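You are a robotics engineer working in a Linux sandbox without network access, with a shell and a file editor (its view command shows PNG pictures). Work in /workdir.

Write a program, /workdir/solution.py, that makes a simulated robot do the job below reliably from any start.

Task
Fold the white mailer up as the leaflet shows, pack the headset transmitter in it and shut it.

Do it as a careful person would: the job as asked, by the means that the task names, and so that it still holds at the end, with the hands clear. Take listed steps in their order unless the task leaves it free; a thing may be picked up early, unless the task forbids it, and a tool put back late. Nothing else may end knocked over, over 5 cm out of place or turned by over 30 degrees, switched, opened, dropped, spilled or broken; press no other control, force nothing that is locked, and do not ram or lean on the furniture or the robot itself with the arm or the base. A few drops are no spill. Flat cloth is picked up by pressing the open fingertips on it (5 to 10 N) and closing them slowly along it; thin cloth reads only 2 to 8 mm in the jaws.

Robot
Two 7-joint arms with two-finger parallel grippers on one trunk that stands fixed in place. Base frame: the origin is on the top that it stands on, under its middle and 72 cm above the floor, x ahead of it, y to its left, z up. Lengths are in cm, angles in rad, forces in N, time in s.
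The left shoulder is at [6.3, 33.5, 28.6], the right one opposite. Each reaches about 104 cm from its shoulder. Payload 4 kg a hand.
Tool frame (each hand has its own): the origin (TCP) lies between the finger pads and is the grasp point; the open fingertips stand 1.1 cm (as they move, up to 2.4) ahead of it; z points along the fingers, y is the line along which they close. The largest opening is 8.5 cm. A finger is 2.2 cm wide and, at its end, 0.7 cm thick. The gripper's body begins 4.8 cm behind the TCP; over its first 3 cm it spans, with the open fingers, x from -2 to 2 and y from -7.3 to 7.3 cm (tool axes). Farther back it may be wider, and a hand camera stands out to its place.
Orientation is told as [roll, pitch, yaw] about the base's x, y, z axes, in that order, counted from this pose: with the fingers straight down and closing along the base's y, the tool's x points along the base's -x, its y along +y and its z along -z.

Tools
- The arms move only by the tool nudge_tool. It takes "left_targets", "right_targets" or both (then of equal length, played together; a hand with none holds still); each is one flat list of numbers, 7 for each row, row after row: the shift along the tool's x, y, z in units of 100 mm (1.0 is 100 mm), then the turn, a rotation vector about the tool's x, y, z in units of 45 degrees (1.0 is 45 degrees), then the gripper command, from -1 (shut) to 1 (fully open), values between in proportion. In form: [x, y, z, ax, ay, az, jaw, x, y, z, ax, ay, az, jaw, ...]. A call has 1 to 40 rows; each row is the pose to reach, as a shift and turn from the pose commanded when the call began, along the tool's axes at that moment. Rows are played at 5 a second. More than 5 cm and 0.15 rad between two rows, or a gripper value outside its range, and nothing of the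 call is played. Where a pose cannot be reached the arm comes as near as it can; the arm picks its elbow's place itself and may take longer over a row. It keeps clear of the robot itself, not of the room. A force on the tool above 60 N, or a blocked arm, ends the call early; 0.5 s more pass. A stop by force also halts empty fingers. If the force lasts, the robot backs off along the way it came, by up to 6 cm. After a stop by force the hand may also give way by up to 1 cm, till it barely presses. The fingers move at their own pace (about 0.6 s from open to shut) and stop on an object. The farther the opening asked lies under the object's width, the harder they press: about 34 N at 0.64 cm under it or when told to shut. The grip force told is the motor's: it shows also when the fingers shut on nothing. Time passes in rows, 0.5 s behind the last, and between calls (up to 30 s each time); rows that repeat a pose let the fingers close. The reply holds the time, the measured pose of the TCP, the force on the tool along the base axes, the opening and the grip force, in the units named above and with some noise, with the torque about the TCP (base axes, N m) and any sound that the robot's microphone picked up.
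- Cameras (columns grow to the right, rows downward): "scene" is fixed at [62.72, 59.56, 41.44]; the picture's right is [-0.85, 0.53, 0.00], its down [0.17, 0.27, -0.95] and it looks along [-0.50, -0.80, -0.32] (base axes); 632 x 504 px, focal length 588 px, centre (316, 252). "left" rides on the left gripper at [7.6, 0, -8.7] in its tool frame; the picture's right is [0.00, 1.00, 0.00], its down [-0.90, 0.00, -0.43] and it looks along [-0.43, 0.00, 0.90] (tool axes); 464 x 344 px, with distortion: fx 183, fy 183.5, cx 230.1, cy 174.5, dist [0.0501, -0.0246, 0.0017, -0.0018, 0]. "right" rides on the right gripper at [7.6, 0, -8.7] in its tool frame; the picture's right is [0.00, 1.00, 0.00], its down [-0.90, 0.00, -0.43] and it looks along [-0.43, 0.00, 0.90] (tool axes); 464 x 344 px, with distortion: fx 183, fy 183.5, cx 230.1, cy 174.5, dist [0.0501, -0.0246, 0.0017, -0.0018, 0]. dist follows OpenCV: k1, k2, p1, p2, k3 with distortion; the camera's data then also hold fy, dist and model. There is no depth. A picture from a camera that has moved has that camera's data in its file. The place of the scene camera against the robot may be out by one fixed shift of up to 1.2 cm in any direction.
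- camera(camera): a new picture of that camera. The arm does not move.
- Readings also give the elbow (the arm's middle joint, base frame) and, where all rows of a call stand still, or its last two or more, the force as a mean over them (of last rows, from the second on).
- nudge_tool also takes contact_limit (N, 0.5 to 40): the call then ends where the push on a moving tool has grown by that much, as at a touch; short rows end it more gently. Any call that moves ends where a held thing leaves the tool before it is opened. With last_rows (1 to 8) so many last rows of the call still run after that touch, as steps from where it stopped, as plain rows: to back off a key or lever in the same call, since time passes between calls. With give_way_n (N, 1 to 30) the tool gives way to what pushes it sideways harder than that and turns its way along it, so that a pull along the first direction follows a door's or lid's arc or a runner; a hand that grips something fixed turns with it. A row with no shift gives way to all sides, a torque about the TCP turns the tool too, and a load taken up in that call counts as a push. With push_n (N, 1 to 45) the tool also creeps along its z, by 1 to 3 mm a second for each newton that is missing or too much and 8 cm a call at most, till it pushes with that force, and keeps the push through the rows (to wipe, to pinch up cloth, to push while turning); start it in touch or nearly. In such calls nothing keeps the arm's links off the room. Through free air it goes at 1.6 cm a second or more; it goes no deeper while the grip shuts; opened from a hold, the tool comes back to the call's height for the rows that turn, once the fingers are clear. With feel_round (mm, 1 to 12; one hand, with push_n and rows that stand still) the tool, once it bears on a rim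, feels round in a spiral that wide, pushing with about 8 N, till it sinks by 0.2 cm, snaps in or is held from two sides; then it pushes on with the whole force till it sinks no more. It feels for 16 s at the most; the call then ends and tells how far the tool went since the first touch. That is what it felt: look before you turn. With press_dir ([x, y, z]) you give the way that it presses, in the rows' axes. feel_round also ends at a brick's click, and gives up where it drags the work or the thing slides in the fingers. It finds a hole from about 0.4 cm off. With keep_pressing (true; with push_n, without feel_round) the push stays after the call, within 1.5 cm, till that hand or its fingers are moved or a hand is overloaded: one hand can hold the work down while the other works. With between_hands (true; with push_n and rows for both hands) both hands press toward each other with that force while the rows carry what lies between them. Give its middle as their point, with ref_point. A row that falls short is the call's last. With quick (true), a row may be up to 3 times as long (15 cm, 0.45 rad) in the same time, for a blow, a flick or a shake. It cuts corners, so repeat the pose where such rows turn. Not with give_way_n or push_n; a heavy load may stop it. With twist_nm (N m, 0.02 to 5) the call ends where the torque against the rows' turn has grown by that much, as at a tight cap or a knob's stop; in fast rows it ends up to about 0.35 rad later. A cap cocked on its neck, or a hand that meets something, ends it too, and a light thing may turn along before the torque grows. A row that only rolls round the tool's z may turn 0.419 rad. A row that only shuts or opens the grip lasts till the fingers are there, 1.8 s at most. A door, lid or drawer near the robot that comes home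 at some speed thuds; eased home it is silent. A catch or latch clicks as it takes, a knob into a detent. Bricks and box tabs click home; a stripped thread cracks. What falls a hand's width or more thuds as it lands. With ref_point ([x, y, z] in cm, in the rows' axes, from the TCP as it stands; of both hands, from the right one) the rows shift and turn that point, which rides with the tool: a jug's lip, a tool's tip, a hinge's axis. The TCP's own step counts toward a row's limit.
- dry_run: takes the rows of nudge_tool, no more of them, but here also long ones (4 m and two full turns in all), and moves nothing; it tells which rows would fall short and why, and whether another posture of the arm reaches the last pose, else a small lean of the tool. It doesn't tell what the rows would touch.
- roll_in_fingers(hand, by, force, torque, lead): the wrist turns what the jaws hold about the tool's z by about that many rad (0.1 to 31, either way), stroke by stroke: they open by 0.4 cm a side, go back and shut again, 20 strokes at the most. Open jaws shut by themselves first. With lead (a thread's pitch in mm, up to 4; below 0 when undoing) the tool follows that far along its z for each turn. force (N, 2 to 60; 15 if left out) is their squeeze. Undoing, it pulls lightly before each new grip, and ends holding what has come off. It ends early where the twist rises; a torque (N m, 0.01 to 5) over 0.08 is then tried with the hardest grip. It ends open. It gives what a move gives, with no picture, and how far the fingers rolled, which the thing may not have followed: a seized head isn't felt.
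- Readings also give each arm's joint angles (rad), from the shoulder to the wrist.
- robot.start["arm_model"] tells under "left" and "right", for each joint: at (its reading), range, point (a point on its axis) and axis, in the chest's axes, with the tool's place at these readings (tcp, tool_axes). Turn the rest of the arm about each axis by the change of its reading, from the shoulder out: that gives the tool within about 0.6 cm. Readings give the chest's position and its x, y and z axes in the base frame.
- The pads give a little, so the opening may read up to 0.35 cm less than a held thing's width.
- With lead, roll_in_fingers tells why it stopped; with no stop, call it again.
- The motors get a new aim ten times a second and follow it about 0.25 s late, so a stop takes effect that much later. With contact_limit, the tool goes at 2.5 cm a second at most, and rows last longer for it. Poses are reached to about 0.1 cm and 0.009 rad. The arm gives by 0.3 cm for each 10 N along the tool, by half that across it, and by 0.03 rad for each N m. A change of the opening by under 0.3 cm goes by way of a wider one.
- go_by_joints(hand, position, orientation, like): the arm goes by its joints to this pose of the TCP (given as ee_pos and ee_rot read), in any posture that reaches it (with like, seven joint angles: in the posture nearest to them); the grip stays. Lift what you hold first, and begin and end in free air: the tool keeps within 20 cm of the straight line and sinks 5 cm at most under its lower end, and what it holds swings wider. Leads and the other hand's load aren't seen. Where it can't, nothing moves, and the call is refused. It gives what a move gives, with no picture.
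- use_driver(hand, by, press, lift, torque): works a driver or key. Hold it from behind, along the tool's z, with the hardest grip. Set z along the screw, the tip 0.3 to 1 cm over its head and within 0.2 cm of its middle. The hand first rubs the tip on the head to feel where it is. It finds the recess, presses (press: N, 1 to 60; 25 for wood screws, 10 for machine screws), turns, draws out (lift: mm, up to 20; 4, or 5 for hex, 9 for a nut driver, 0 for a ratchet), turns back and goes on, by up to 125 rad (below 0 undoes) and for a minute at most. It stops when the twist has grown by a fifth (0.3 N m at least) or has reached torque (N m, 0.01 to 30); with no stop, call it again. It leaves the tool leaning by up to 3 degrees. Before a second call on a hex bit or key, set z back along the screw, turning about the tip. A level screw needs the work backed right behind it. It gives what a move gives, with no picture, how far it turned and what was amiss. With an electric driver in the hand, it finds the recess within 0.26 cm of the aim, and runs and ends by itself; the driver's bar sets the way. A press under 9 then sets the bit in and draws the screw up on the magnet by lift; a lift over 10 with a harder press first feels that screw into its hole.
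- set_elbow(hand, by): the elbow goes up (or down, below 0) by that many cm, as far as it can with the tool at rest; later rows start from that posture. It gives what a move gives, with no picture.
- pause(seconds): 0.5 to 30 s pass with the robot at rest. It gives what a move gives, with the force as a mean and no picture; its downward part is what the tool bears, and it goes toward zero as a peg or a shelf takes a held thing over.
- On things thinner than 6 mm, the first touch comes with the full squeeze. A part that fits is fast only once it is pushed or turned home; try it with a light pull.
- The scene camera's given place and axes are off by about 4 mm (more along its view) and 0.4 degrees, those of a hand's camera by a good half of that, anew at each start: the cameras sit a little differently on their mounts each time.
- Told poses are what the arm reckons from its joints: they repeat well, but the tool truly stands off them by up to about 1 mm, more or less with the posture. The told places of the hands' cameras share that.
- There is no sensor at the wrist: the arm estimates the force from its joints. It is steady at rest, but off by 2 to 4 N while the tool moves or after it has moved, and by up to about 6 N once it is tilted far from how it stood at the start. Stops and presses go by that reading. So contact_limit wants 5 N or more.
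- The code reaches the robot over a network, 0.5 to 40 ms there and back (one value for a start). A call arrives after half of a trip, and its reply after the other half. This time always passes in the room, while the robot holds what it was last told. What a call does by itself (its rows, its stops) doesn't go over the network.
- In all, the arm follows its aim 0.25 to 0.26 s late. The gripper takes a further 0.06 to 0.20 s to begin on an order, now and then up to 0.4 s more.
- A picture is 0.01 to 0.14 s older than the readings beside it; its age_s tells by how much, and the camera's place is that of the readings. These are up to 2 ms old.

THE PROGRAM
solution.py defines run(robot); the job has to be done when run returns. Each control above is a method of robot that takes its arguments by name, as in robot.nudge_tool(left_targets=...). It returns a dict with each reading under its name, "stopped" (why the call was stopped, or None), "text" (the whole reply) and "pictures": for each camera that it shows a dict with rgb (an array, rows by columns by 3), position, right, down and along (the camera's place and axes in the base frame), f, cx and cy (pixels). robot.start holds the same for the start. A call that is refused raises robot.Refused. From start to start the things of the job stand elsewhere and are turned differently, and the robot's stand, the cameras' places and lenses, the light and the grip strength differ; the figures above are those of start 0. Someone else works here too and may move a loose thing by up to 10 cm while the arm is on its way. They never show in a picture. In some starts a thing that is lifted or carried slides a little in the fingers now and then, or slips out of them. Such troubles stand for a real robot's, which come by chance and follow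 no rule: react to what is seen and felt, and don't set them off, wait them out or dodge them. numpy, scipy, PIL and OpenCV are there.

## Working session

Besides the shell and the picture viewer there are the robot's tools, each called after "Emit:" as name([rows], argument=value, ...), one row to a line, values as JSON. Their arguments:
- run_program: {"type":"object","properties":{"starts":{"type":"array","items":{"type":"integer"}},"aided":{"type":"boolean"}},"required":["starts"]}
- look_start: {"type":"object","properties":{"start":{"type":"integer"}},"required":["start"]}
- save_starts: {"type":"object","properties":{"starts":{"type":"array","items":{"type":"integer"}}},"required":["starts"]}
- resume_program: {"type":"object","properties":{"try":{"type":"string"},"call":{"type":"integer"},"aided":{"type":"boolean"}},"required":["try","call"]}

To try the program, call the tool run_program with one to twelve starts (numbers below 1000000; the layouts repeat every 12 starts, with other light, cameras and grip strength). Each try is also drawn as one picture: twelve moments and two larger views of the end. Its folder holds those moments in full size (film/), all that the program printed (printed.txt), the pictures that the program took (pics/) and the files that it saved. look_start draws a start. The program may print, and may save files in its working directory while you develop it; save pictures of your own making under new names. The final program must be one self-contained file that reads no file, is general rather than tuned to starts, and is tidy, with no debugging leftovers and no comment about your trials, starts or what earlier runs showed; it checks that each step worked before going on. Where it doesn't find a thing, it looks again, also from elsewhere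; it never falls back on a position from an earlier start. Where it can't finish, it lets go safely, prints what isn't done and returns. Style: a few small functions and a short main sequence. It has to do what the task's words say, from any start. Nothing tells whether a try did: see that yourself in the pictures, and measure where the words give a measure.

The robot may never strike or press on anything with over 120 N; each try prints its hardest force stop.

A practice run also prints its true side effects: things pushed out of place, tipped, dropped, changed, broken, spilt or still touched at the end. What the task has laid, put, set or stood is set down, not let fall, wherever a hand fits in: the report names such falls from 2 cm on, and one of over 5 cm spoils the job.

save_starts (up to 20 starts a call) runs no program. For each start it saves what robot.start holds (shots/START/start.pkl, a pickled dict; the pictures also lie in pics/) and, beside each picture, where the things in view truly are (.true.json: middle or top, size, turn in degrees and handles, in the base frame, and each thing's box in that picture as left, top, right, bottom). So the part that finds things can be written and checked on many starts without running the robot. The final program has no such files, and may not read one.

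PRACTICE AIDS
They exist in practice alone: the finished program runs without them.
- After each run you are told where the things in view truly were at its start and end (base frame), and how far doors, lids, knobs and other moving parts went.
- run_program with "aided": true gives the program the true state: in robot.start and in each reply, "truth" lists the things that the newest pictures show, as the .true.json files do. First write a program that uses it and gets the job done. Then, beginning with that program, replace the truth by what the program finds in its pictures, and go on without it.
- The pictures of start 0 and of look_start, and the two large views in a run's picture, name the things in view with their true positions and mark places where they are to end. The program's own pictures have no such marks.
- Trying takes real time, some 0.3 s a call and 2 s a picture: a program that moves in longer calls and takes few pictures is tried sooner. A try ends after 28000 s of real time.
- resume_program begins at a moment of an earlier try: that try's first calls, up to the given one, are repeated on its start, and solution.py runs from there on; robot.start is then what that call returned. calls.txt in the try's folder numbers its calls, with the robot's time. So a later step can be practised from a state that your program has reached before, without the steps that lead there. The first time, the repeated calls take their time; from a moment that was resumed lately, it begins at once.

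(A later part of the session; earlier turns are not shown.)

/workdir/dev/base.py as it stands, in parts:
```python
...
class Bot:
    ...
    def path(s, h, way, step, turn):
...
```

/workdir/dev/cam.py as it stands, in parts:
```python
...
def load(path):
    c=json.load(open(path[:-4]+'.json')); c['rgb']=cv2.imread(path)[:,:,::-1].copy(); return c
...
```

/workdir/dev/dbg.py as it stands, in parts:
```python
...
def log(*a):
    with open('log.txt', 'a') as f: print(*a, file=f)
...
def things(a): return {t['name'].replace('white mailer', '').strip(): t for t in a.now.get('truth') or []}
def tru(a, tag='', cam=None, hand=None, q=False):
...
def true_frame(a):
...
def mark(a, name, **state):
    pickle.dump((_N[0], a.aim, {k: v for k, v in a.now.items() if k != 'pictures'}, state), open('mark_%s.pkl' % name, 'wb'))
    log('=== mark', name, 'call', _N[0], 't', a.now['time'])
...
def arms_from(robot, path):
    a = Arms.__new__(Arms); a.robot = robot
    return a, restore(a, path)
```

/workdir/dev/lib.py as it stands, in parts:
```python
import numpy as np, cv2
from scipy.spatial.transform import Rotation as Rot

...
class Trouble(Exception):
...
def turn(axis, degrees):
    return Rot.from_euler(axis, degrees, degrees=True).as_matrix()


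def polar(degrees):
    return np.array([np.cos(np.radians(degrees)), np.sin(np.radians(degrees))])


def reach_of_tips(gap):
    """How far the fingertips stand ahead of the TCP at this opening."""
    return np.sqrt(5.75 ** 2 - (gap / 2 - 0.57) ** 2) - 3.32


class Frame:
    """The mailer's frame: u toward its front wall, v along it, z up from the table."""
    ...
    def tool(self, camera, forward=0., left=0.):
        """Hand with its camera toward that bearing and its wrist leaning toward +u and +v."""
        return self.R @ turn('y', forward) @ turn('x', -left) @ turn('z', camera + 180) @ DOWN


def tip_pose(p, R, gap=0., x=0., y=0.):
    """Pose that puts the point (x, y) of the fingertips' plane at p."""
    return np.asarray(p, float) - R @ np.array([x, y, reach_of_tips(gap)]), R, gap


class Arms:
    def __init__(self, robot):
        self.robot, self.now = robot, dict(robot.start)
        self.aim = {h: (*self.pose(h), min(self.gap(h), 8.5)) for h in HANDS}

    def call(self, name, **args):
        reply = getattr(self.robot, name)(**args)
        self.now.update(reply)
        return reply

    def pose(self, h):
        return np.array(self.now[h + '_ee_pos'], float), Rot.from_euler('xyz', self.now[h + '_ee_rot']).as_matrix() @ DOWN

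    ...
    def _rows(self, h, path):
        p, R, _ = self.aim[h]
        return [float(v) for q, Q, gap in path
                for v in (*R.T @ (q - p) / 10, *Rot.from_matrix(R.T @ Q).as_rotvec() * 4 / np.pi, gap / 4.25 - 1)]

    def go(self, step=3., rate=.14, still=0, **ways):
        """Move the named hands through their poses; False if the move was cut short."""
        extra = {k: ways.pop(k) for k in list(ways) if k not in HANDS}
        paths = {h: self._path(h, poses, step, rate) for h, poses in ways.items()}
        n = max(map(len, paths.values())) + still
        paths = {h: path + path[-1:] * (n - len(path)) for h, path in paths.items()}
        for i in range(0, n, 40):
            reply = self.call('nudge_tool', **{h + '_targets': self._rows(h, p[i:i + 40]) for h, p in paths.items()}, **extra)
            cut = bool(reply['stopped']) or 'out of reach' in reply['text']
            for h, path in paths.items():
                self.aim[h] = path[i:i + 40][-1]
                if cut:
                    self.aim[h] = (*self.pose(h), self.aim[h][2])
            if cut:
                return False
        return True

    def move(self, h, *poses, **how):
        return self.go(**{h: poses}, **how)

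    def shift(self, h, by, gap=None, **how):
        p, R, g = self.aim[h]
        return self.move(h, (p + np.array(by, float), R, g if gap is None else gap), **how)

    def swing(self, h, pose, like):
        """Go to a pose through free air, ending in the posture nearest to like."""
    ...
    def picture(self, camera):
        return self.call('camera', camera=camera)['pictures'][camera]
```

View /workdir/start0/pics/000_scene.png

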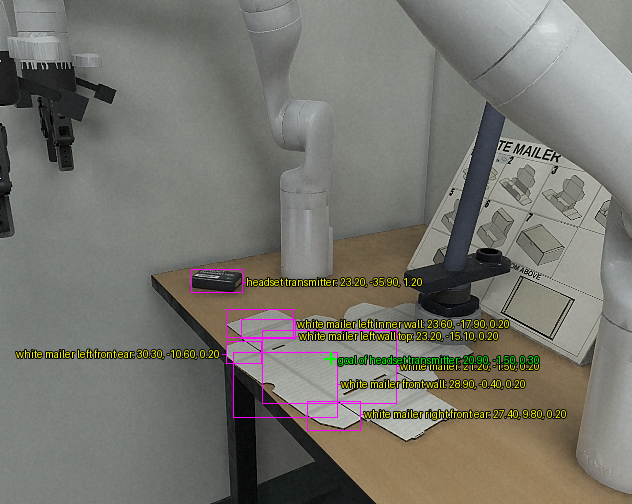

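```bash
cd /workdir; cat dev/e9.py; echo; echo ------; cat dev/e8.py | head -80; cat dev/last.sh; cat dev/mont.py; ls runs; ls shots/0 shots/0/pics
```

```text
def run(robot):
    b = Bot(robot)
    b.cmd['left'] = (b.cmd['left'][0] - [0, 0, .4], b.cmd['left'][1])
    b.go(left=[(b.cmd['left'][0] - [0, 0, .6], None)] * 2); b.show('hold', ['left'])
    F = true_frame(b)
    R = F.R @ ry(10) @ rz(270) @ R0
    def face(u, v, z): return (tipat(F(u, v, z), R, x=1.1), R, -1)
    b.go(right=[face(0, -20, 1)]); b.truth('', 'scene')
    b.go(step=.3, right=[face(0, -19.5, -.08)] * 3); b.show('down', ['right'], True)
    b.go(step=.3, right=[face(0, -18.6, -.05)] * 2); b.show('touch', ['right']); b.truth()
    for v, z in ((-18.3, .7), (-18.1, 1.5), (-17.7, 2.6), (-16.5, 4.5), (-14, 6), (-11, 6.5), (-8, 6.5)):
        b.go(step=.4 if z < 3 else 1, right=[face(0, v, z)]); b.show('%.1f %.1f' % (v, z), ['right']); b.truth()
    b.truth('', 'scene')
    b.go(right=[face(0, -18, 8)]); b.truth('released', 'scene')
    F = true_frame(b)
    R = F.R @ ry(15) @ rz(270) @ R0
    b.go(right=[face(-10, -18, 13), face(-16.5, -13, 5), face(-16.5, -12.5, 1)]); b.truth('', 'scene')
    b.go(step=.3, right=[face(-16.5, -12, 0)] * 3); b.show('down', ['right'], True)
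    b.go(step=.3, right=[face(-16.5, -11.1, 0)] * 2); b.show('touch', ['right']); b.truth()
    for u, v, z in ((-16.5, -10.8, .7), (-16.4, -10.6, 1.5), (-16.2, -10.3, 2.6), (-15.6, -9.8, 4.5), (-14.5, -9, 6.5)):
        b.go(step=.4 if z < 3 else 1, right=[face(u, v, z)]); b.show('%.1f %.1f' % (v, z), ['right']); b.truth()
    b.truth('', 'scene')
    b.go(right=[face(-14, -14, 8)]); b.truth('released', 'scene')

------
def run(robot):
    b = Bot(robot)
    b.cmd['left'] = (b.cmd['left'][0] - [0, 0, .4], b.cmd['left'][1])
    F = true_frame(b)
    RR = F.R @ ry(25) @ rz(180) @ R0
    def tip(u, z): return (tipat(F(u, -6, z), RR, x=-1.1), RR, -1)
    def at(x, r=3.8): return tip(5.25 + r * np.cos(np.radians(x)) + .15 * np.sin(np.radians(x)), .15 + r * np.sin(np.radians(x)) - .15 * np.cos(np.radians(x)))
    b.go(right=[tip(11, 3), at(55)]); b.truth('start', 'scene')
    for a, hold in ((140, 0), (140, 0), (140, 15), (140, 0)):
        b.go(step=1.2, right=[at(x) for x in np.arange(70, a + 1, 14)] + [at(a)] * 2)
        b.truth('push %d' % a); b.show('', ['right'])
        if hold: b.last = robot.pause(seconds=hold); b.truth('held')
        b.go(step=1.5, right=[at(x) for x in np.arange(a, 50, -20)] + [at(50)] * 2)
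        b.truth('released')
    # side wing by friction
    R = F.R @ ry(10) @ rz(270) @ R0
    def face(v, z): return (tipat(F(0, v, z), R, x=1.1), R, -1)
    b.go(right=[tip(12, 8), face(-21, 8), face(-20, .25)]); b.show('', ['right'], True); b.truth('', 'scene')
    b.go(step=.3, right=[face(-18.6, .2)] * 3); b.show('touch', ['right']); b.truth()
    for v, z in ((-18.5, .7), (-18.3, 1.5), (-17.9, 2.6), (-16.5, 4.5), (-14, 6), (-11, 6.5), (-8, 6.5)):
        b.go(step=.4 if z < 3 else 1, right=[face(v, z)]); b.show('%.1f %.1f' % (v, z), ['right']); b.truth()
    b.truth('', 'scene')
    b.go(right=[face(-18, 8)]); b.truth('released', 'scene')
#!/bin/bash
ls -d /workdir/runs/*/ | sort | tail -1
import sys
from PIL import Image, ImageDraw
def mont(files, out, cols=2, scale=1.0, crop=None):
    ims=[Image.open(f).convert('RGB') for f in files]
    if crop: ims=[i.crop(crop) for i in ims]
    ims=[i.resize((int(i.width*scale),int(i.height*scale)),Image.LANCZOS) for i in ims]
    w=max(i.width for i in ims);h=max(i.height for i in ims)
    W=Image.new('RGB',(w*min(cols,len(ims)),h*((len(ims)+cols-1)//cols)))
    for k,i in enumerate(ims):
        ImageDraw.Draw(i).text((3,3),files[k].split('/')[-1][:-4],fill=(255,255,0))
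        W.paste(i,((k%cols)*w,(k//cols)*h))
    W.save(out)
if __name__=='__main__':
    import argparse
    a=argparse.ArgumentParser();a.add_argument('f',nargs='+');a.add_argument('-c',type=int,default=2);a.add_argument('-s',type=float,default=1);a.add_argument('-o',default='/tmp/a.png');a.add_argument('-r')
    a=a.parse_args();mont(a.f,a.o,a.c,a.s,tuple(map(int,a.r.split(','))) if a.r else None)
002_start0
003_start0
004_start0
005_start0
006_start1
007_start0
008_start0
009_start0
010_start0
011_start0
shots/0:
pics
start.pkl

shots/0/pics:
000_left.json
000_left.png
000_left.true.json
000_right.json
000_right.png
000_right.true.json
000_scene.json
000_scene.png
000_scene.true.json
```

```bash
cd /workdir; python3 -c "
import json,glob
for f in sorted(glob.glob('shots/0/pics/*scene*.true.json')):
    d=json.load(open(f))
    for t in (d if isinstance(d,list) else d.get('things',d)):
        print({k:v for k,v in t.items() if k not in ('box',)})
" | cut -c1-420
```

```text
{'name': 'white mailer', 'centre': [21.2, -1.5, 0.2], 'size': [16.6, 10.5, 0.3], 'yaw': 98.0, 'tilt': 0, 'foot_top_z': [0.0, 0.3]}
{'name': 'headset transmitter', 'centre': [23.2, -35.9, 1.2], 'size': [8.5, 4.8, 2.4], 'yaw': 133.0, 'tilt': 0, 'foot_top_z': [0.0, 2.4]}
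{'name': 'white mailer inside', 'top': [20.9, -1.5, 0.3], 'size': [12.2, 7.8], 'yaw': 98.0}
{'name': 'white mailer left front ear', 'centre': [30.3, -10.6, 0.2], 'handles': [[30.1, -12.4, 0.2]], 'moves': 'turns', 'axis': [-0.99, -0.14, 0.0], 'pivot': [30.2, -8.3, 0.2], 'now': -0.0, 'shut_open': [90.0, 0.0]}
{'name': 'white mailer front wall', 'centre': [28.9, -0.4, 0.2], 'moves': 'turns', 'axis': [0.14, -0.99, 0.0], 'pivot': [26.4, -0.7, 0.2], 'now': 0.0, 'shut_open': [90.0, 0.0]}
{'name': 'white mailer left inner wall', 'centre': [23.6, -17.9, 0.2], 'handles': [[23.8, -19.6, 0.2]], 'moves': 'turns', 'axis': [-0.99, -0.14, 0.0], 'pivot': [23.2, -15.4, 0.2], 'now': 0.0, 'shut_open': [90.0, 0.0]}
{'name': 'white mailer right front ear', 'centre': [27.4, 9.8, 0.2], 'handles': [[26.8, 11.5, 0.2]], 'moves': 'turns', 'axis': [0.99, 0.14, 0.0], 'pivot': [27.9, 7.5, 0.2], 'now': -0.0, 'shut_open': [90.0, 0.0]}
{'name': 'white mailer left wall top', 'centre': [23.2, -15.1, 0.2], 'moves': 'turns', 'axis': [-0.99, -0.14, 0.0], 'pivot': [23.1, -14.8, 0.2], 'now': 0.0, 'shut_open': [90.0, 0.0]}
```

```bash
cd /workdir; cat > dev/x1.py <<'EOF'

LIKE_DRAG = [1.31, .56, .05, 2.19, -.07, .39, -1.2]
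def run(robot):
    a = Arms(robot)
    a.shift('left', (-8, 28, 0))
    a.swing('right', (np.array([24, 0, 20.]), Frame(0, 0, 0).tool(0), 8.5), [1.46,.21,.05,2.04,.44,.89,-1.69])
    tru(a, 'look', 'right', 'right', True)
    for k, (dz, step, d, g) in enumerate([(.05, 1, (0, 4), 8.5), (.12, 1, (0, -4), 8.5), (.3, 1, (0, 4), 8.5), (.6, 1, (0, -4), 8.5), (.3, 4, (0, 4), 8.5), (.3, .25, (0, -4), 8.5), (.12, 1, (4, 0), 8.5), (.12, 1, (-4, 0), 0.)]):
        F = true_frame(a); R = F.tool(0)
        a.move('right', tip_pose(F(0, 0, 1.5), R, g), still=2)
        a.move('right', tip_pose(F(0, 0, .3 - dz), R, g), still=2, step=.5)
        tru(a, 'press %s' % dz, None, 'right')
        a.shift('right', (*d, 0), step=step)
        tru(a, '  dragged %s %s' % (d, step), None, 'right')
        a.shift('right', (0, 0, 1.5))
        G = true_frame(a); log('   moved %.2f %.2f %.1f' % (G.x - F.x, G.y - F.y, G.yaw - F.yaw))
EOF
cat > dev/mk.sh <<'EOF'
#!/bin/bash
cd /workdir; f=""; for x in "$@"; do f="$f dev/$x.py"; done
cat dev/lib.py $f dev/dbg.py > solution.py && python3 -c "import ast;ast.parse(open('solution.py').read())"
EOF
chmod +x dev/mk.sh; dev/mk.sh x1
```

```text
(no output)
```

Emit:
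run_program(starts=[0], aided=true)

```text
start 0: the program ran to its end; ended at 48 s after 35 calls; force stops 0; side effects: none; picture: runs/012_start0/film.png
truly, at the start (base frame, cm): white mailer middle [21.2, -1.5, 0.2], turned 98.0 degrees; headset transmitter middle [23.2, -35.9, 1.2], turned 133.0 degrees; white mailer inside top [20.9, -1.5, 0.3], turned 98.0 degrees; white mailer left front ear middle [30.3, -10.6, 0.2], turned to -0.0 degrees (shut 90.0, open 0.0); white mailer front wall middle [28.9, -0.4, 0.2], turned to 0.0 degrees (shut 90.0, open 0.0); white mailer left inner wall middle [23.6, -17.9, 0.2], turned to 0.0 degrees (shut 90.0, open 0.0); white mailer right front ear middle [27.4, 9.8, 0.2], turned to -0.0 degrees (shut 90.0, open 0.0); white mailer left wall top middle [23.2, -15.1, 0.2], turned to 0.0 degrees (shut 90.0, open 0.0)
truly, at the end (base frame, cm): white mailer middle [21.6, -3.5, 0.2], turned 98.0 degrees; headset transmitter middle [23.2, -35.9, 1.2], turned 133.0 degrees; white mailer inside top [21.2, -3.5, 0.3], turned 98.0 degrees; white mailer back wall middle [13.9, -4.6, 0.2], turned to 0.0 degrees (shut 90.0, open 0.0); white mailer front wall middle [29.3, -2.3, 0.2], turned to 0.2 degrees (shut 90.0, open 0.0); white mailer right outer wall middle [20.0, 7.3, 0.2], turned to 0.1 degrees (shut 90.0, open 0.0); white mailer right back ear middle [12.6, 5.6, 0.2], turned to 0.5 degrees (shut 90.0, open 0.0); white mailer left outer wall middle [23.2, -14.2, 0.2], turned to 0.0 degrees (shut 90.0, open 0.0); white mailer left back ear middle [15.5, -14.7, 0.2], turned to 0.3 degrees (shut 90.0, open 0.0); white mailer lid middle [6.3, -5.7, 0.2], turned to -0.0 degrees (shut 90.0, open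 0.0); white mailer right wall top middle [19.6, 10.2, 0.2], turned to -0.1 degrees (shut 90.0, open 0.0); white mailer left wall top middle [23.6, -17.1, 0.2], turned to 0.0 degrees (shut 90.0, open 0.0); white mailer right front ear middle [27.7, 7.8, 0.2], turned to 0.0 degrees (shut 90.0, open 0.0); white mailer left front ear middle [30.7, -12.5, 0.2], turned to 0.3 degrees (shut 90.0, open 0.0); white mailer right lid wing middle [4.9, 3.2, 0.2], turned to 0.3 degrees (shut 90.0, open 0.0); white mailer left lid wing middle [7.5, -14.6, 0.2], turned to 0.2 degrees (shut 90.0, open 0.0)
truly, parts that move: white mailer left front ear turns from 90 (shut) to 0 (open) degrees: -0 at the start, -0 to 0.3 on the way, 0.3 at the end; white mailer front wall turns from 90 (shut) to 0 (open) degrees: 0 at the start, 0 to 0.2 on the way, 0.2 at the end; white mailer left inner wall turns from 90 (shut) to 0 (open) degrees: 0 at the start, 0 to 0 on the way, 0 at the end; white mailer right front ear turns from 90 (shut) to 0 (open) degrees: -0 at the start, -0 to -0 on the way, 0 at the end; white mailer left wall top turns from 90 (shut) to 0 (open) degrees: 0 at the start, 0 to 0 on the way, 0 at the end; white mailer right inner wall turns from 90 (shut) to 0 (open) degrees: 0 at the start, 0 to 0 on the way, -0 at the end; white mailer right wall top turns from 90 (shut) to 0 (open) degrees: 0 at the start, -0.1 to 0 on the way, -0.1 at the end; white mailer right outer wall turns from 90 (shut) to 0 (open) degrees: -0 at the start, -0 to 0.5 on the way, 0.1 at the end
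```

```bash
cd /workdir; cat $(dev/last.sh)log.txt
```

```text
[3] look r lag[-0.06 -0.01  0.  ] F[-1. -1. -0.] q[ 1.    0.29 -0.09  1.89  0.03  0.96 -1.1 ] gap 8.52 | M=[21.2,-1.5,0.2]/98.0/0 T=[23.2,-35.9,1.2]/133.0
[5] press 0.05 r lag[-0.06 -0.03  0.04] F[-1.  1.  2.] | 
[6]   dragged (0, 4) 1 r lag[-0.02  0.06  0.03] F[-1. -0.  1.] | M=[21.3,-1.4,0.2]/98.0/0
   moved 0.04 0.02 0.0
[9] press 0.12 r lag[-0.02  0.04  0.07] F[-1. -2.  2.] | 
[10]   dragged (0, -4) 1 r lag[-0.04  0.02  0.07] F[0. 2. 4.] | M=[21.2,-2.9,0.2]/97.0/0
   moved -0.02 -1.46 -0.6
[13] press 0.3 r lag[ 0.04 -0.02  0.24] F[-1. -3.  7.] | 
[14]   dragged (0, 4) 1 r lag[0.02 0.04 0.23] F[-3. -2.  6.] | M=[21.2,-0.9,0.2]/98.0/0
   moved -0.02 2.04 0.6
[17] press 0.6 r lag[-0.03  0.04  0.52] F[-0. -2. 14.] | 
[18]   dragged (0, -4) 1 r lag[0.1  0.42 0.47] F[-1.  3.  9.] | M=[21.3,-3.0,0.2]/98.0/0
   ! stop stopped in row 1 (right hand): the held thing left the tool; the commanded pose is now the measured one
   moved -0.02 -2.32 -0.5
[21] press 0.3 r lag[0.03 0.03 0.25] F[-0. -1.  6.] | M=[21.2,-3.2,0.2]/98.0/0
[22]   dragged (0, 4) 4 r lag[ 0.   -0.03  0.23] F[-0. -3.  5.] | M=[21.2,-1.5,0.2]/99.0/0 RBE=1
   moved 0.02 1.66 1.1
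[25] press 0.3 r lag[-0.05  0.    0.26] F[-1. -3.  7.] | 
[26]   dragged (0, -4) 0.25 r lag[0.   0.1  0.23] F[-1.  1.  6.] | M=[21.2,-3.5,0.2]/98.0/0
   moved -0.02 -2.02 -0.6
[29] press 0.12 r lag[ 0.02 -0.04  0.05] F[-0.  0.  3.] | 
[30]   dragged (4, 0) 1 r lag[ 0.01 -0.08  0.05] F[-1. -0.  4.] | M=[22.8,-3.5,0.2]/98.0/0 RBE=0
   moved 1.62 0.00 0.0
[33] press 0.12 r lag[ 0.02 -0.04  0.08] F[ 0. -1.  3.] | 
[34]   dragged (-4, 0) 1 r lag[ 0.02 -0.09  0.08] F[-0. -1.  4.] | M=[21.6,-3.5,0.2]/98.0/0
   moved -1.22 0.08 0.0
```

```bash
cd /workdir; python3 - <<'EOF'
s=open('dev/lib.py').read()
s=s.replace("import numpy as np, cv2\n","import re\nimport numpy as np, cv2\n")
old=s[s.index("        for i in range(0, n, 40):"):s.index("    def move(self")]
new='''        done = 0
        while done < n:
            part = {h: path[done:done + 40] for h, path in paths.items()}
            reply = self.call('nudge_tool', **{h + '_targets': self._rows(h, p) for h, p in part.items()}, **extra)
            why = str(reply['stopped'] or '')
            for h, p in part.items():
                self.aim[h] = (*self.pose(h), p[-1][2]) if why else p[-1]
            if 'left the tool' in why and not carrying:
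                done += int(re.search(r'row (\\d+)', why).group(1)) - 1
            elif why or 'out of reach' in reply['text']:
                return False
            else:
                done += 40
        return True

'''
s=s.replace(old,new).replace("def go(self, step=3., rate=.14, still=0, **ways):","def go(self, step=3., rate=.14, still=0, carrying=False, **ways):")
s=s.replace("class Arms:",'''def resting(p, R, gap=0.):
    """Pose with the fingertips over p and their lowest corner at its height."""
    return tip_pose(np.asarray(p, float) + [0, 0, 1.1 * abs(R[2, 0]) + (.7 + gap / 2) * abs(R[2, 1])], R, gap)


class Arms:''')
open('dev/lib.py','w').write(s)
EOF
cat > dev/p1.py <<'EOF'


CARD = .3


def locate(a, cam='right'):
    a.picture(cam)
    return true_frame(a)


def drag(a, goal):
    """Slide the flat blank to the goal under the pressed fingertips; it follows them about half way."""
    for k in range(9):
        box = locate(a)
        miss = np.array([goal.x - box.x, goal.y - box.y, 0])
        spin = goal.yaw - box.yaw
        log('drag', k, miss, spin)
        if np.linalg.norm(miss) < .5 and abs(spin) < 2.5:
            return box
        way = miss * min(1, 7.5 / np.linalg.norm(miss))
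        spin = np.clip(spin, -15, 15)
        start = box(3, 0, 0) - way / 2
        start[0] = max(start[0], 15.5)
        if np.linalg.norm(miss) < 7.5:
            start = box(0, 0, 0) - way / 2
        R = turn('z', -spin / 2) @ box.tool(0)
        mid = box(0, 0, 0)
        end = mid + 2 * way + turn('z', 2 * spin) @ (start - mid)
        a.move('right', resting(start + [0, 0, 2], R, 8.5))
        a.move('right', resting(start + [0, 0, -.05], R, 8.5), step=1., still=1)
        a.move('right', resting(end + [0, 0, -.05], turn('z', 2 * spin) @ R, 8.5), step=1.5, rate=.07)
        a.move('right', resting(end + [0, 0, 2], turn('z', 2 * spin) @ R, 8.5), resting(mid + way + [1, 0, 12], box.tool(0), 8.5))
    raise Trouble('the blank would not slide')


def press(a, h, spot, R, depth=.7):
    a.move(h, resting(spot + [0, 0, 7], R), resting(spot + [0, 0, 1], R))
    a.move(h, resting(spot - [0, 0, depth], R), step=.5)


def front_wall(a, box):
    press(a, 'right', box(-3, -4, CARD), box.tool(0, 0, -20))
    tru(a, 'holder', 'scene', 'right', True)
    R = box.tool(0, 30)
    def at(angle, r=3.9):
        u, z = r * polar(angle) + .15 * polar(angle - 90)
        return tip_pose(box(5.25 + u, 5, .15 + z), R, x=-1.1)
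    a.swing('left', tip_pose(box(13, 7, 10), R), [.4, .8, 0, 1.5, 0, 1.3, -.25])
    a.move('left', tip_pose(box(11.5, 5, -2.5), R, x=-1.1), at(-40))
    tru(a, 'under', 'scene', 'left', True)
    for angles in ((-20, 0), (20, 40), (60, 80), (100, 120), (130, 136)):
        a.move('left', *map(at, angles), step=1.)
        tru(a, 'front %d' % angles[-1], None, 'left')
    a.picture('scene')
    a.call('pause', seconds=12)
    a.move('left', at(110), at(85), at(60), tip_pose(box(11, 8, 9), R), step=1.5)
    tru(a, 'released', 'scene', 'left')
    a.shift('right', (0, 0, 14))


def back_wall(a, box):
    press(a, 'left', box(0, 16.4, CARD), box.tool(0, 15, 20))
    tru(a, 'holder', 'scene', 'left', True)
    def at(u, z, lean=0.):
        return tip_pose(box(u, 3.5, z), box.tool(180, -lean), x=-1.1)
    a.swing('right', at(-14, 16), [1.5, .67, .03, 1.74, -.03, .74, 1.6])
    a.move('right', at(-25.8, 8), at(-25.8, 1))
    tru(a, 'above tuck', 'right', 'right', True)
    a.move('right', at(-25.5, -.1), step=.4, still=1)
    tru(a, 'down', None, 'right')
    a.move('right', at(-24.45, -.1), step=.3, still=1)
    tru(a, 'touch', None, 'right')
    for u, z, lean in ((-24.35, .8, 0), (-24.1, 2, 0), (-23.4, 4, 3), (-22.1, 6, 6), (-20, 7, 12), (-17, 6, 20), (-14, 4.5, 28), (-11, 3.2, 35), (-8, 3, 35), (-6, 3.3, 35)):
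        a.move('right', at(u, z, lean), step=.5 if z < 2.5 else 1.)
        tru(a, 'lift %.1f %.1f' % (u, z), 'scene' if u in (-22.1, -14, -8) else None, 'right')
    def on(angle, r=3.9):
        u, z = r * polar(angle) + .15 * polar(angle - 90)
        return at(-5.25 - u, .15 + z, 35 - max(0, angle - 90) * .3)
    for angles in ((100, 120), (130, 136)):
        a.move('right', *map(on, angles), step=1.)
        tru(a, 'back %d' % angles[-1], None, 'right')
    a.picture('scene')
    a.call('pause', seconds=12)
    a.move('right', on(110), on(85), at(-11, 4, 35), at(-14, 8, 25), step=1.5)
    tru(a, 'released', 'scene', 'right', True)
EOF
cat > dev/x1.py <<'EOF'

def run(robot):
    a = Arms(robot)
    a.swing('left', (np.array([42, 30, 25.]), Frame(0, 0, 0).tool(0), 0.), [.17,.14,.03,1.87,0,1.14,-.14])
    a.swing('right', (np.array([24, 0, 20.]), Frame(0, 0, 0).tool(0), 8.5), [1.46,.21,.05,2.04,.44,.89,-1.69])
    box = drag(a, Frame(27, 10.5, 0))
    mark(a, 'dragged')
    front_wall(a, box)
    mark(a, 'front')
    box = locate(a)
    back_wall(a, box)
    mark(a, 'back')
EOF
dev/mk.sh p1 x1
```

```text
(no output)
```

Emit:
run_program(starts=[0], aided=true)

```text
start 0: the program ran to its end; ended at 112 s after 63 calls; force stops 0; side effects: mailer right inner is still touched; picture: runs/013_start0/film.png
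truly, at the start (base frame, cm): white mailer middle [21.2, -1.5, 0.2], turned 98.0 degrees; headset transmitter middle [23.2, -35.9, 1.2], turned 133.0 degrees; white mailer inside top [20.9, -1.5, 0.3], turned 98.0 degrees; white mailer left front ear middle [30.3, -10.6, 0.2], turned to -0.0 degrees (shut 90.0, open 0.0); white mailer front wall middle [28.9, -0.4, 0.2], turned to 0.0 degrees (shut 90.0, open 0.0); white mailer left inner wall middle [23.6, -17.9, 0.2], turned to 0.0 degrees (shut 90.0, open 0.0); white mailer right front ear middle [27.4, 9.8, 0.2], turned to -0.0 degrees (shut 90.0, open 0.0); white mailer left wall top middle [23.2, -15.1, 0.2], turned to 0.0 degrees (shut 90.0, open 0.0)
truly, at the end (base frame, cm): white mailer middle [27.0, 10.7, 0.2], turned 96.0 degrees; headset transmitter middle [23.2, -35.9, 1.2], turned 133.0 degrees; white mailer inside top [26.6, 10.7, 0.3], turned 96.0 degrees; white mailer right inner wall middle [25.4, 27.2, 0.2], turned to 0.4 degrees (shut 90.0, open 0.0); white mailer right wall top middle [25.7, 24.4, 0.2], turned to 0.1 degrees (shut 90.0, open 0.0); white mailer right outer wall middle [26.0, 21.5, 0.2], turned to -0.5 degrees (shut 90.0, open 0.0); white mailer right front ear middle [31.9, 21.5, 2.5], turned to 0.4 degrees (shut 90.0, open 0.0); white mailer lid middle [11.6, 9.2, 0.2], turned to 0.1 degrees (shut 90.0, open 0.0); white mailer right lid wing middle [10.7, 18.2, 0.2], turned to 0.2 degrees (shut 90.0, open 0.0); white mailer right back ear middle [18.4, 20.2, 0.2], turned to 0.3 degrees (shut 90.0, open 0.0); white mailer tuck flap middle [4.4, 8.5, 0.2], turned to 0.4 degrees (shut 90.0, open 0.0); white mailer back wall middle [19.2, 9.9, 0.2], turned to -0.1 degrees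 (shut 90.0, open 0.0); white mailer left lid wing middle [12.4, 0.2, 0.2], turned to 0.4 degrees (shut 90.0, open 0.0); cap electrode middle [16.8, 41.8, 1.8], turned 90.0 degrees; white mailer front wall middle [33.0, 11.3, 2.6], turned to 72.9 degrees (shut 90.0, open 0.0); white mailer left back ear middle [20.4, -0.3, 0.2], turned to 0.7 degrees (shut 90.0, open 0.0)
truly, parts that move: white mailer left front ear turns from 90 (shut) to 0 (open) degrees: -0 at the start, -0 to -0 on the way, 0 at the end; white mailer front wall turns from 90 (shut) to 0 (open) degrees: 0 at the start, 0 to 123.6 on the way, 72.9 at the end; white mailer left inner wall turns from 90 (shut) to 0 (open) degrees: 0 at the start, 0 to 0 on the way, -0 at the end; white mailer right front ear turns from 90 (shut) to 0 (open) degrees: -0 at the start, -0 to 0.4 on the way, 0.4 at the end; white mailer left wall top turns from 90 (shut) to 0 (open) degrees: 0 at the start, 0 to 0 on the way, -0 at the end; white mailer right inner wall turns from 90 (shut) to 0 (open) degrees: 0 at the start, 0 to 0.4 on the way, 0.4 at the end; white mailer right wall top turns from 90 (shut) to 0 (open) degrees: 0 at the start, -0.2 to 0.1 on the way, 0.1 at the end; white mailer right outer wall turns from 90 (shut) to 0 (open) degrees: -0 at the start, -0.6 to 0.3 on the way, -0.5 at the end
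```

```bash
cd /workdir; cat $(dev/last.sh)log.txt
```

```text
drag 0 [ 5.78 11.96  0.  ] -8.04088475139542
drag 1 [2.3  4.66 0.  ] -8.04088475139542
drag 2 [-0.4 -1.2  0. ] -5.118970464903534
drag 3 [0.06 0.12 0.  ] -1.1214690318125864
=== mark dragged call 19 t 33.9
[22] holder r lag[0.02 0.01 0.46] F[-2. -4.  9.] q[ 0.74  0.69 -0.33  2.23 -0.16 -0.04 -0.79] gap 0.0 | M=[26.9,10.4,0.2]/91.0/0 T=[23.2,-35.9,1.2]/133.0
[25] under l lag[ 0.31  0.19 -0.02] F[ 6.  2. -0.] q[ 0.31  0.95 -0.06  1.68 -0.16  1.01 -0.26] gap 0.0 | FW=2 M=[26.7,10.5,0.2]/93.0/0
[26] front 0 l lag[ 0.01  0.01 -0.01] F[ 2. -1. -2.] | BW=1 FW=10 M=[26.7,10.5,0.3]/93.0/1
[27] front 40 l lag[ 0.06  0.06 -0.07] F[ 2.  1. -4.] | BW=4 FW=31 LOW=1 M=[26.6,10.5,0.5]/93.0/4
[28] front 80 l lag[0.15 0.12 0.02] F[ 5.  3. -2.] | BW=2 FW=65 M=[26.6,10.6,0.3]/94.0/2
[29] front 120 l lag[0.17 0.01 0.21] F[4. 1. 2.] | BW=0 FW=105 M=[26.4,10.6,0.2]/94.0/0
[30] front 136 l lag[ 0.14 -0.03  0.23] F[4. 1. 5.] | FW=123
[34] released l lag[ 0.02 -0.02  0.01] F[-0.  0.  0.] | FW=73 M=[26.5,10.6,0.2]/95.0/0
=== mark front call 35 t 64.3
[39] holder l lag[-0.01 -0.    0.44] F[-0. -0. 16.] q[-0.38  0.66 -0.21  2.44 -0.51  0.4   0.57] gap 0.0 | 
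[42] above tuck r lag[-0.03 -0.04 -0.  ] F[-1. -1.  2.] q[ 1.68  0.72 -0.06  1.82  0.07  0.6   1.45] gap 0.0 | 
[43] down r lag[0.04 0.02 0.05] F[-3. -1.  2.] | 
[44] touch r lag[-0.46 -0.13  0.07] F[-9. -4.  4.] | M=[26.6,10.6,0.2]/95.0/0
[45] lift -24.4 0.8 r lag[-0.38 -0.31 -0.17] F[-6. -5. -1.] | BW=1 M=[26.8,10.6,0.2]/95.0/0 lid=1
[46] lift -24.1 2.0 r lag[-0.43 -0.32 -0.13] F[-7. -5.  0.] | BW=3 M=[26.9,10.7,0.2]/95.0/0 lid=4
[47] lift -23.4 4.0 r lag[-0.01 -0.08 -0.  ] F[-1. -2.  0.] | BW=0 LBE=1 M=[27.0,10.7,0.2]/96.0/0 ROW=-1 lid=0
[49] lift -22.1 6.0 r lag[ 0.    0.01 -0.  ] F[-2. -2. -0.] | 
[50] lift -20.0 7.0 r lag[-0.01 -0.04  0.07] F[-0.  0. -1.] | 
[51] lift -17.0 6.0 r lag[-0.04  0.04 -0.02] F[-2. -2.  2.] | 
[53] lift -14.0 4.5 r lag[ 0.01 -0.01 -0.02] F[-1. -2. -0.] | 
[54] lift -11.0 3.2 r lag[-0.01  0.02  0.  ] F[-3. -1.  0.] | 
[56] lift -8.0 3.0 r lag[ 0.04 -0.04  0.01] F[-0. -2.  2.] | 
[57] lift -6.0 3.3 r lag[-0.01 -0.03  0.  ] F[-1. -1.  0.] | 
[58] back 120 r lag[-0.03  0.04  0.01] F[-1. -1.  1.] | 
[59] back 136 r lag[-0.01  0.05  0.06] F[-1. -2. -0.] | 
[63] released r lag[ 0.01  0.02 -0.01] F[-2. -1. -1.] q[ 1.62  0.67 -0.21  1.79  0.74  0.91  0.9 ] gap 0.0 | ROW=0
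=== mark back call 63 t 111.8
```

```bash
cd /workdir; ls runs/013_start0/pics | tr '\n' ' '; python3 dev/mont.py $(ls runs/013_start0/pics/*scene.png | sed -n '3p;4p;6p;7p') -c 2 -s 0.9
```

```text
000_left.json 000_left.png 000_right.json 000_right.png 000_scene.json 000_scene.png 006_right.json 006_right.png 012_right.json 012_right.png 018_right.json 018_right.png 024_right.json 024_right.png 027_scene.json 027_scene.png 030_scene.json 030_scene.png 037_scene.json 037_scene.png 041_scene.json 041_scene.png 043_right.json 043_right.png 047_scene.json 047_scene.png 051_right.json 051_right.png 059_scene.json 059_scene.png 063_scene.json 063_scene.png 066_scene.json 066_scene.png 070_scene.json 070_scene.png 074_scene.json 074_scene.png 
```

View /tmp/a.png

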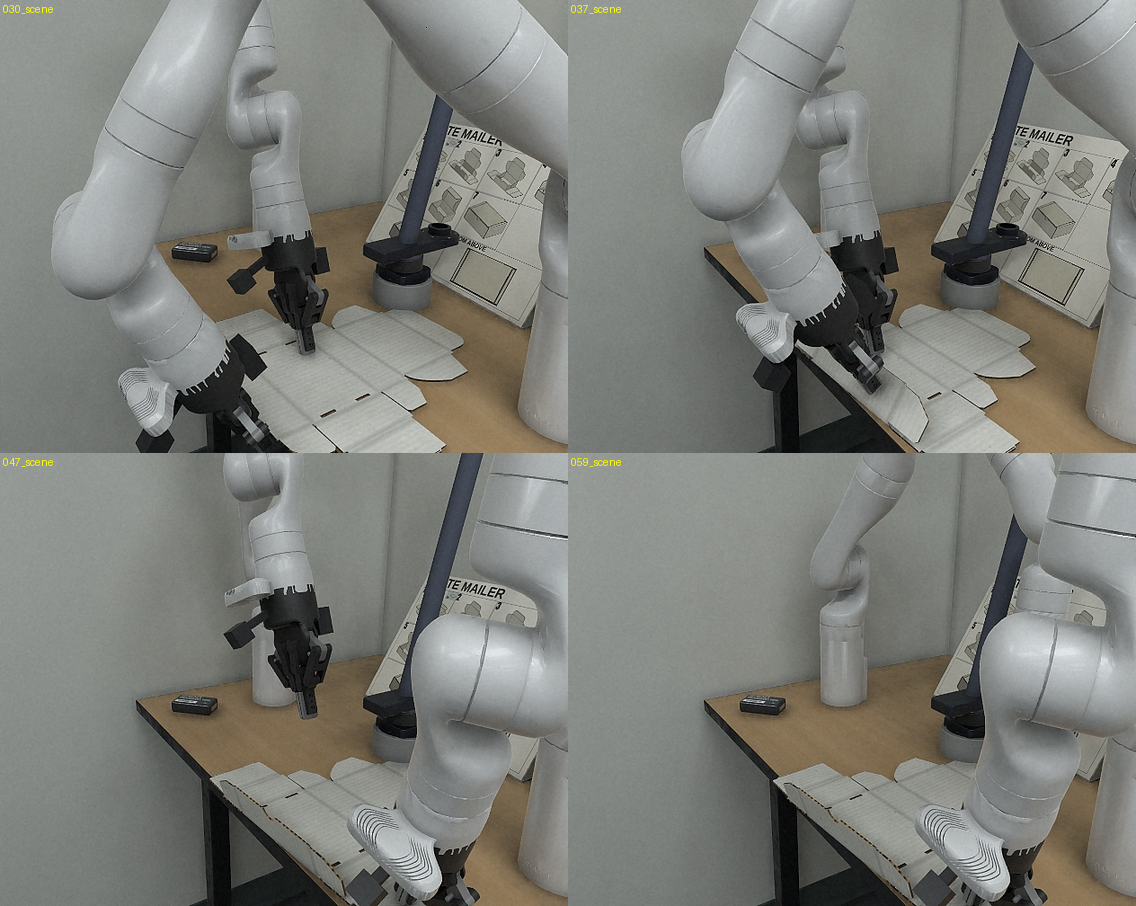

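```bash
cd /workdir; cat >> dev/dbg.py <<'EOF'
def ang(a, n): return things(a).get(n, {}).get('now', np.nan)
def chain(a, names, lens):
    t = 0; p = np.array([0, .15])
    for n, l in zip(names, lens):
        t += ang(a, n); p = p + l * polar(t)
    return p
def tipof(a, h, F, x=0., y=0.):
    p, R = a.pose(h); g = a.aim[h][2]
    return F.R.T @ (p + R @ np.array([x, y, reach_of_tips(g)]) - F(0, 0, 0))
def see(a, cams=('scene',)):
    for c in cams: a.picture(c)
EOF
cat > dev/x2.py <<'EOF'

def run(robot):
    a, _ = arms_from(robot, '/workdir/runs/013_start0/mark_dragged.pkl')
    box = locate(a)
    a.shift('right', (-10, -8, 6), gap=0.)
    R = box.tool(0, 60)
    a.swing('left', resting(box(8, 0, 8), R, 8.5), [.4,1.12,-.03,1.43,-.34,1.6,-.25])
    a.move('left', resting(box(2, 0, 1.3), R, 8.5))
    a.move('left', resting(box(2, 0, CARD - .7), R, 8.5), step=.5, still=1)
    tru(a, 'holder', None, 'left', True)
    def at(u, z, lean=0., v=3.5):
        return tip_pose(box(u, v, z), box.tool(180, -lean), x=-1.1)
    a.swing('right', at(-16, 16), [1.5, .67, .03, 1.74, -.03, .74, 1.6])
    a.move('right', at(-25.8, 8))
    tru(a, 'above tuck', 'right', 'right', True)
    mark(a, 'over')
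    def rep(tag):
        F = true_frame(a)
        e = chain(a, ('back wall', 'lid', 'tuck flap'), (5.05, 10, 4.45)); t = tipof(a, 'right', F, -1.1)
        log(tag, 'edge u %.2f z %.2f tip %.2f %.2f  up %.2f pen %.2f' % (-5.25 - e[0], e[1], t[0], t[2], e[1] - t[2], t[0] + 5.25 + e[0]), 'lag', a.lag('right'), 'ang', [ang(a, n) for n in ('back wall', 'lid', 'tuck flap')])
    for over, top in ((.15, 3), (.35, 3), (.6, 3), (.35, 8)):
        box = true_frame(a)
        a.move('right', at(-25.8, 3), at(-25.5, .6))
        a.move('right', at(-25.3, -.1), step=.4, still=1); rep('down')
        for z in [-.1, .5, 1, 1.5, 2, 3, 4, 5, 6.5, 8]:
            if z > top: break
            a.move('right', at(-5.25 - np.sqrt(19.5 ** 2 - z ** 2) + over, z), step=.4); rep(' over %.2f z %.1f' % (over, z))
    tru(a, 'end', 'right', 'right')
EOF
dev/mk.sh p1 x2
```

```text
(no output)
```

Emit:
resume_program(try="013_start0", call=19, aided=true)

```text
start 0: the program ran to its end; ended at 91 s after 46 calls; force stops 0; side effects: mailer is still touched; mailer flap is still touched; picture: runs/014_start0/film.png
truly, at the start (base frame, cm): white mailer middle [21.2, -1.5, 0.2], turned 98.0 degrees; headset transmitter middle [23.2, -35.9, 1.2], turned 133.0 degrees; white mailer inside top [20.9, -1.5, 0.3], turned 98.0 degrees; white mailer left front ear middle [30.3, -10.6, 0.2], turned to -0.0 degrees (shut 90.0, open 0.0); white mailer front wall middle [28.9, -0.4, 0.2], turned to 0.0 degrees (shut 90.0, open 0.0); white mailer left inner wall middle [23.6, -17.9, 0.2], turned to 0.0 degrees (shut 90.0, open 0.0); white mailer right front ear middle [27.4, 9.8, 0.2], turned to -0.0 degrees (shut 90.0, open 0.0); white mailer left wall top middle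 [23.2, -15.1, 0.2], turned to 0.0 degrees (shut 90.0, open 0.0)
truly, at the end (base frame, cm): white mailer middle [27.4, 10.3, 0.2], turned 91.0 degrees; headset transmitter middle [23.2, -35.9, 1.2], turned 133.0 degrees; white mailer inside top [27.0, 10.3, 0.3], turned 91.0 degrees; white mailer front wall middle [35.2, 10.4, 0.2], turned to 0.2 degrees (shut 90.0, open 0.0); white mailer tuck flap middle [6.4, 9.9, 7.1], turned to 5.3 degrees (shut 90.0, open 0.0); white mailer back wall middle [19.7, 10.1, 0.6], turned to 11.0 degrees (shut 90.0, open 0.0); white mailer right outer wall middle [27.3, 21.2, 0.2], turned to 0.5 degrees (shut 90.0, open 0.0); white mailer left outer wall middle [27.6, -0.6, 0.2], turned to 0.8 degrees (shut 90.0, open 0.0); white mailer right front ear middle [34.9, 20.7, 0.2], turned to 0.4 degrees (shut 90.0, open 0.0); white mailer left front ear middle [35.3, 0.1, 0.2], turned to 0.0 degrees (shut 90.0, open 0.0); white mailer lid middle [12.7, 10.0, 3.5], turned to 17.0 degrees (shut 90.0, open 0.0); white mailer right lid wing middle [12.4, 19.1, 3.6], turned to 0.2 degrees (shut 90.0, open 0.0); white mailer right wall top middle [27.2, 24.1, 0.2], turned to -0.0 degrees (shut 90.0, open 0.0); white mailer left wall top middle [27.7, -3.5, 0.2], turned to -0.0 degrees (shut 90.0, open 0.0); white mailer right back ear middle [19.6, 20.4, 0.6], turned to 0.4 degrees (shut 90.0, open 0.0); white mailer left back ear middle [20.0, -0.1, 0.6], turned to 0.3 degrees (shut 90.0, open 0.0)
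truly, parts that move: white mailer left front ear turns from 90 (shut) to 0 (open) degrees: -0 at the start, -0 to -0 on the way, 0 at the end; white mailer front wall turns from 90 (shut) to 0 (open) degrees: 0 at the start, 0 to 0.2 on the way, 0.2 at the end; white mailer left inner wall turns from 90 (shut) to 0 (open) degrees: 0 at the start, 0 to 0 on the way, -0 at the end; white mailer right front ear turns from 90 (shut) to 0 (open) degrees: -0 at the start, -0 to 0.4 on the way, 0.4 at the end; white mailer left wall top turns from 90 (shut) to 0 (open) degrees: 0 at the start, 0 to 0 on the way, -0 at the end; white mailer right inner wall turns from 90 (shut) to 0 (open) degrees: 0 at the start, 0 to 0 on the way, 0 at the end; white mailer right wall top turns from 90 (shut) to 0 (open) degrees: 0 at the start, 0 to 0 on the way, -0 at the end; white mailer right outer wall turns from 90 (shut) to 0 (open) degrees: -0 at the start, -0 to 0.5 on the way, 0.5 at the end
```

```bash
cd /workdir; cat $(dev/last.sh)log.txt
```

```text
[25] holder l lag[-0.02  0.04  0.65] F[-1.  2. 19.] q[ 0.27  1.22 -0.25  1.4  -0.2   1.5  -0.38] gap 8.56 | M=[26.9,10.4,0.2]/91.0/0 T=[23.2,-35.9,1.2]/133.0
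[28] above tuck r lag[-0.06 -0.01 -0.02] F[-0. -0.  2.] q[ 1.67  0.61 -0.05  1.72  0.05  0.81  1.42] gap 0.0 | 
=== mark over call 28 t 53.6
down edge u -24.75 z 0.15 tip -25.30 -0.05  up 0.20 pen -0.55 lag [-0.01  0.03  0.05] ang [-0.0, 0.0, -0.0]
 over 0.15 z -0.1 edge u -24.75 z 0.15 tip -25.06 -0.04  up 0.19 pen -0.31 lag [-0.46 -0.05  0.06] ang [-0.0, -0.0, -0.0]
 over 0.15 z 0.5 edge u -24.74 z 0.62 tip -25.06 0.45  up 0.17 pen -0.31 lag [-0.37 -0.02 -0.04] ang [0.8, 0.8, -0.0]
 over 0.15 z 1.0 edge u -24.72 z 1.18 tip -25.03 1.01  up 0.17 pen -0.30 lag [-0.36 -0.02  0.02] ang [1.7, 1.8, -0.0]
 over 0.15 z 1.5 edge u -24.69 z 1.62 tip -25.01 1.43  up 0.19 pen -0.31 lag [-0.37 -0.02 -0.06] ang [2.4, 2.6, -0.0]
 over 0.15 z 2.0 edge u -24.64 z 2.13 tip -24.99 1.98  up 0.14 pen -0.34 lag [-0.38 -0.02 -0.01] ang [3.3, 3.4, -0.0]
 over 0.15 z 3.0 edge u -24.54 z 2.92 tip -24.86 2.86  up 0.05 pen -0.32 lag [-0.38 -0.05 -0.13] ang [4.4, 4.8, 0.9]
down edge u -24.75 z 0.32 tip -25.31 -0.02  up 0.34 pen -0.56 lag [-0.02  0.04  0.08] ang [-0.0, 0.4, 0.9]
 over 0.35 z -0.1 edge u -24.75 z 0.33 tip -25.01 -0.04  up 0.37 pen -0.26 lag [-0.58  0.04  0.07] ang [0.1, 0.3, 0.9]
 over 0.35 z 0.5 edge u -24.73 z 0.89 tip -25.04 0.54  up 0.35 pen -0.31 lag [-0.55 -0.    0.05] ang [1.0, 1.3, 0.9]
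 over 0.35 z 1.0 edge u -24.71 z 1.32 tip -25.03 0.99  up 0.33 pen -0.32 lag [-0.54  0.01 -0.  ] ang [1.6, 2.2, 0.9]
 over 0.35 z 1.5 edge u -24.67 z 1.81 tip -24.98 1.50  up 0.31 pen -0.31 lag [-0.52 -0.01  0.01] ang [2.3, 3.2, 0.9]
 over 0.35 z 2.0 edge u -24.61 z 2.35 tip -24.91 2.04  up 0.31 pen -0.30 lag [-0.5  -0.03  0.05] ang [3.1, 4.3, 0.9]
 over 0.35 z 3.0 edge u -24.51 z 3.02 tip -24.83 2.82  up 0.20 pen -0.31 lag [-0.54 -0.06 -0.17] ang [4.0, 5.3, 2.4]
down edge u -24.75 z 0.25 tip -25.32 -0.05  up 0.30 pen -0.57 lag [-0.03  0.04  0.05] ang [0.1, -0.1, 1.2]
 over 0.60 z -0.1 edge u -24.75 z 0.20 tip -25.03 -0.03  up 0.23 pen -0.28 lag [-0.74  0.05  0.08] ang [0.0, -0.1, 1.0]
 over 0.60 z 0.5 edge u -24.74 z 0.76 tip -25.00 0.48  up 0.28 pen -0.26 lag [-0.61  0.04 -0.01] ang [0.6, 1.3, 1.0]
 over 0.60 z 1.0 edge u -24.71 z 1.25 tip -24.98 1.00  up 0.25 pen -0.26 lag [-0.61  0.03  0.01] ang [1.3, 2.3, 1.0]
 over 0.60 z 1.5 edge u -24.67 z 1.76 tip -24.95 1.52  up 0.24 pen -0.28 lag [-0.6   0.04  0.03] ang [2.0, 3.4, 1.0]
 over 0.60 z 2.0 edge u -24.62 z 2.25 tip -24.93 1.99  up 0.26 pen -0.31 lag [-0.59  0.02 -0.  ] ang [2.7, 4.4, 1.0]
 over 0.60 z 3.0 edge u -24.48 z 3.23 tip -24.80 3.02  up 0.21 pen -0.32 lag [-0.57  0.05  0.03] ang [4.2, 6.3, 1.0]
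down edge u -24.75 z 0.28 tip -25.27 -0.02  up 0.30 pen -0.52 lag [-0.02 -0.    0.08] ang [-0.0, 0.2, 1.0]
 over 0.35 z -0.1 edge u -24.75 z 0.28 tip -25.08 -0.04  up 0.32 pen -0.33 lag [-0.66  0.02  0.07] ang [-0.0, 0.2, 1.0]
 over 0.35 z 0.5 edge u -24.74 z 0.82 tip -25.05 0.52  up 0.30 pen -0.31 lag [-0.63  0.04  0.03] ang [0.7, 1.4, 1.0]
 over 0.35 z 1.0 edge u -24.71 z 1.31 tip -25.03 1.00  up 0.31 pen -0.32 lag [-0.63  0.01  0.01] ang [1.4, 2.4, 1.0]
 over 0.35 z 1.5 edge u -24.67 z 1.82 tip -24.98 1.53  up 0.29 pen -0.31 lag [-0.61  0.01  0.04] ang [2.1, 3.5, 1.0]
 over 0.35 z 2.0 edge u -24.61 z 2.33 tip -24.93 2.05  up 0.28 pen -0.32 lag [-0.62  0.01  0.06] ang [2.8, 4.6, 1.0]
 over 0.35 z 3.0 edge u -24.47 z 3.25 tip -24.77 3.02  up 0.23 pen -0.30 lag [-0.59  0.02  0.03] ang [4.1, 6.5, 1.1]
 over 0.35 z 4.0 edge u -24.23 z 4.38 tip -24.54 4.12  up 0.25 pen -0.31 lag [-0.54  0.03  0.13] ang [5.5, 8.8, 2.3]
 over 0.35 z 5.0 edge u -23.97 z 5.29 tip -24.29 5.06  up 0.23 pen -0.32 lag [-0.53  0.03  0.07] ang [6.6, 10.8, 3.3]
 over 0.35 z 6.5 edge u -23.42 z 6.81 tip -23.73 6.57  up 0.24 pen -0.31 lag [-0.43  0.05  0.08] ang [8.7, 13.9, 4.9]
 over 0.35 z 8.0 edge u -22.76 z 8.25 tip -23.08 8.07  up 0.19 pen -0.33 lag [-0.39  0.07  0.07] ang [11.0, 17.0, 5.3]
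[65] end r lag[-0.39  0.07  0.07] F[-8. -2.  2.] | BW=11 LOW=1 M=[27.4,10.3,0.2]/91.0/0 TF=5 lid=17
```

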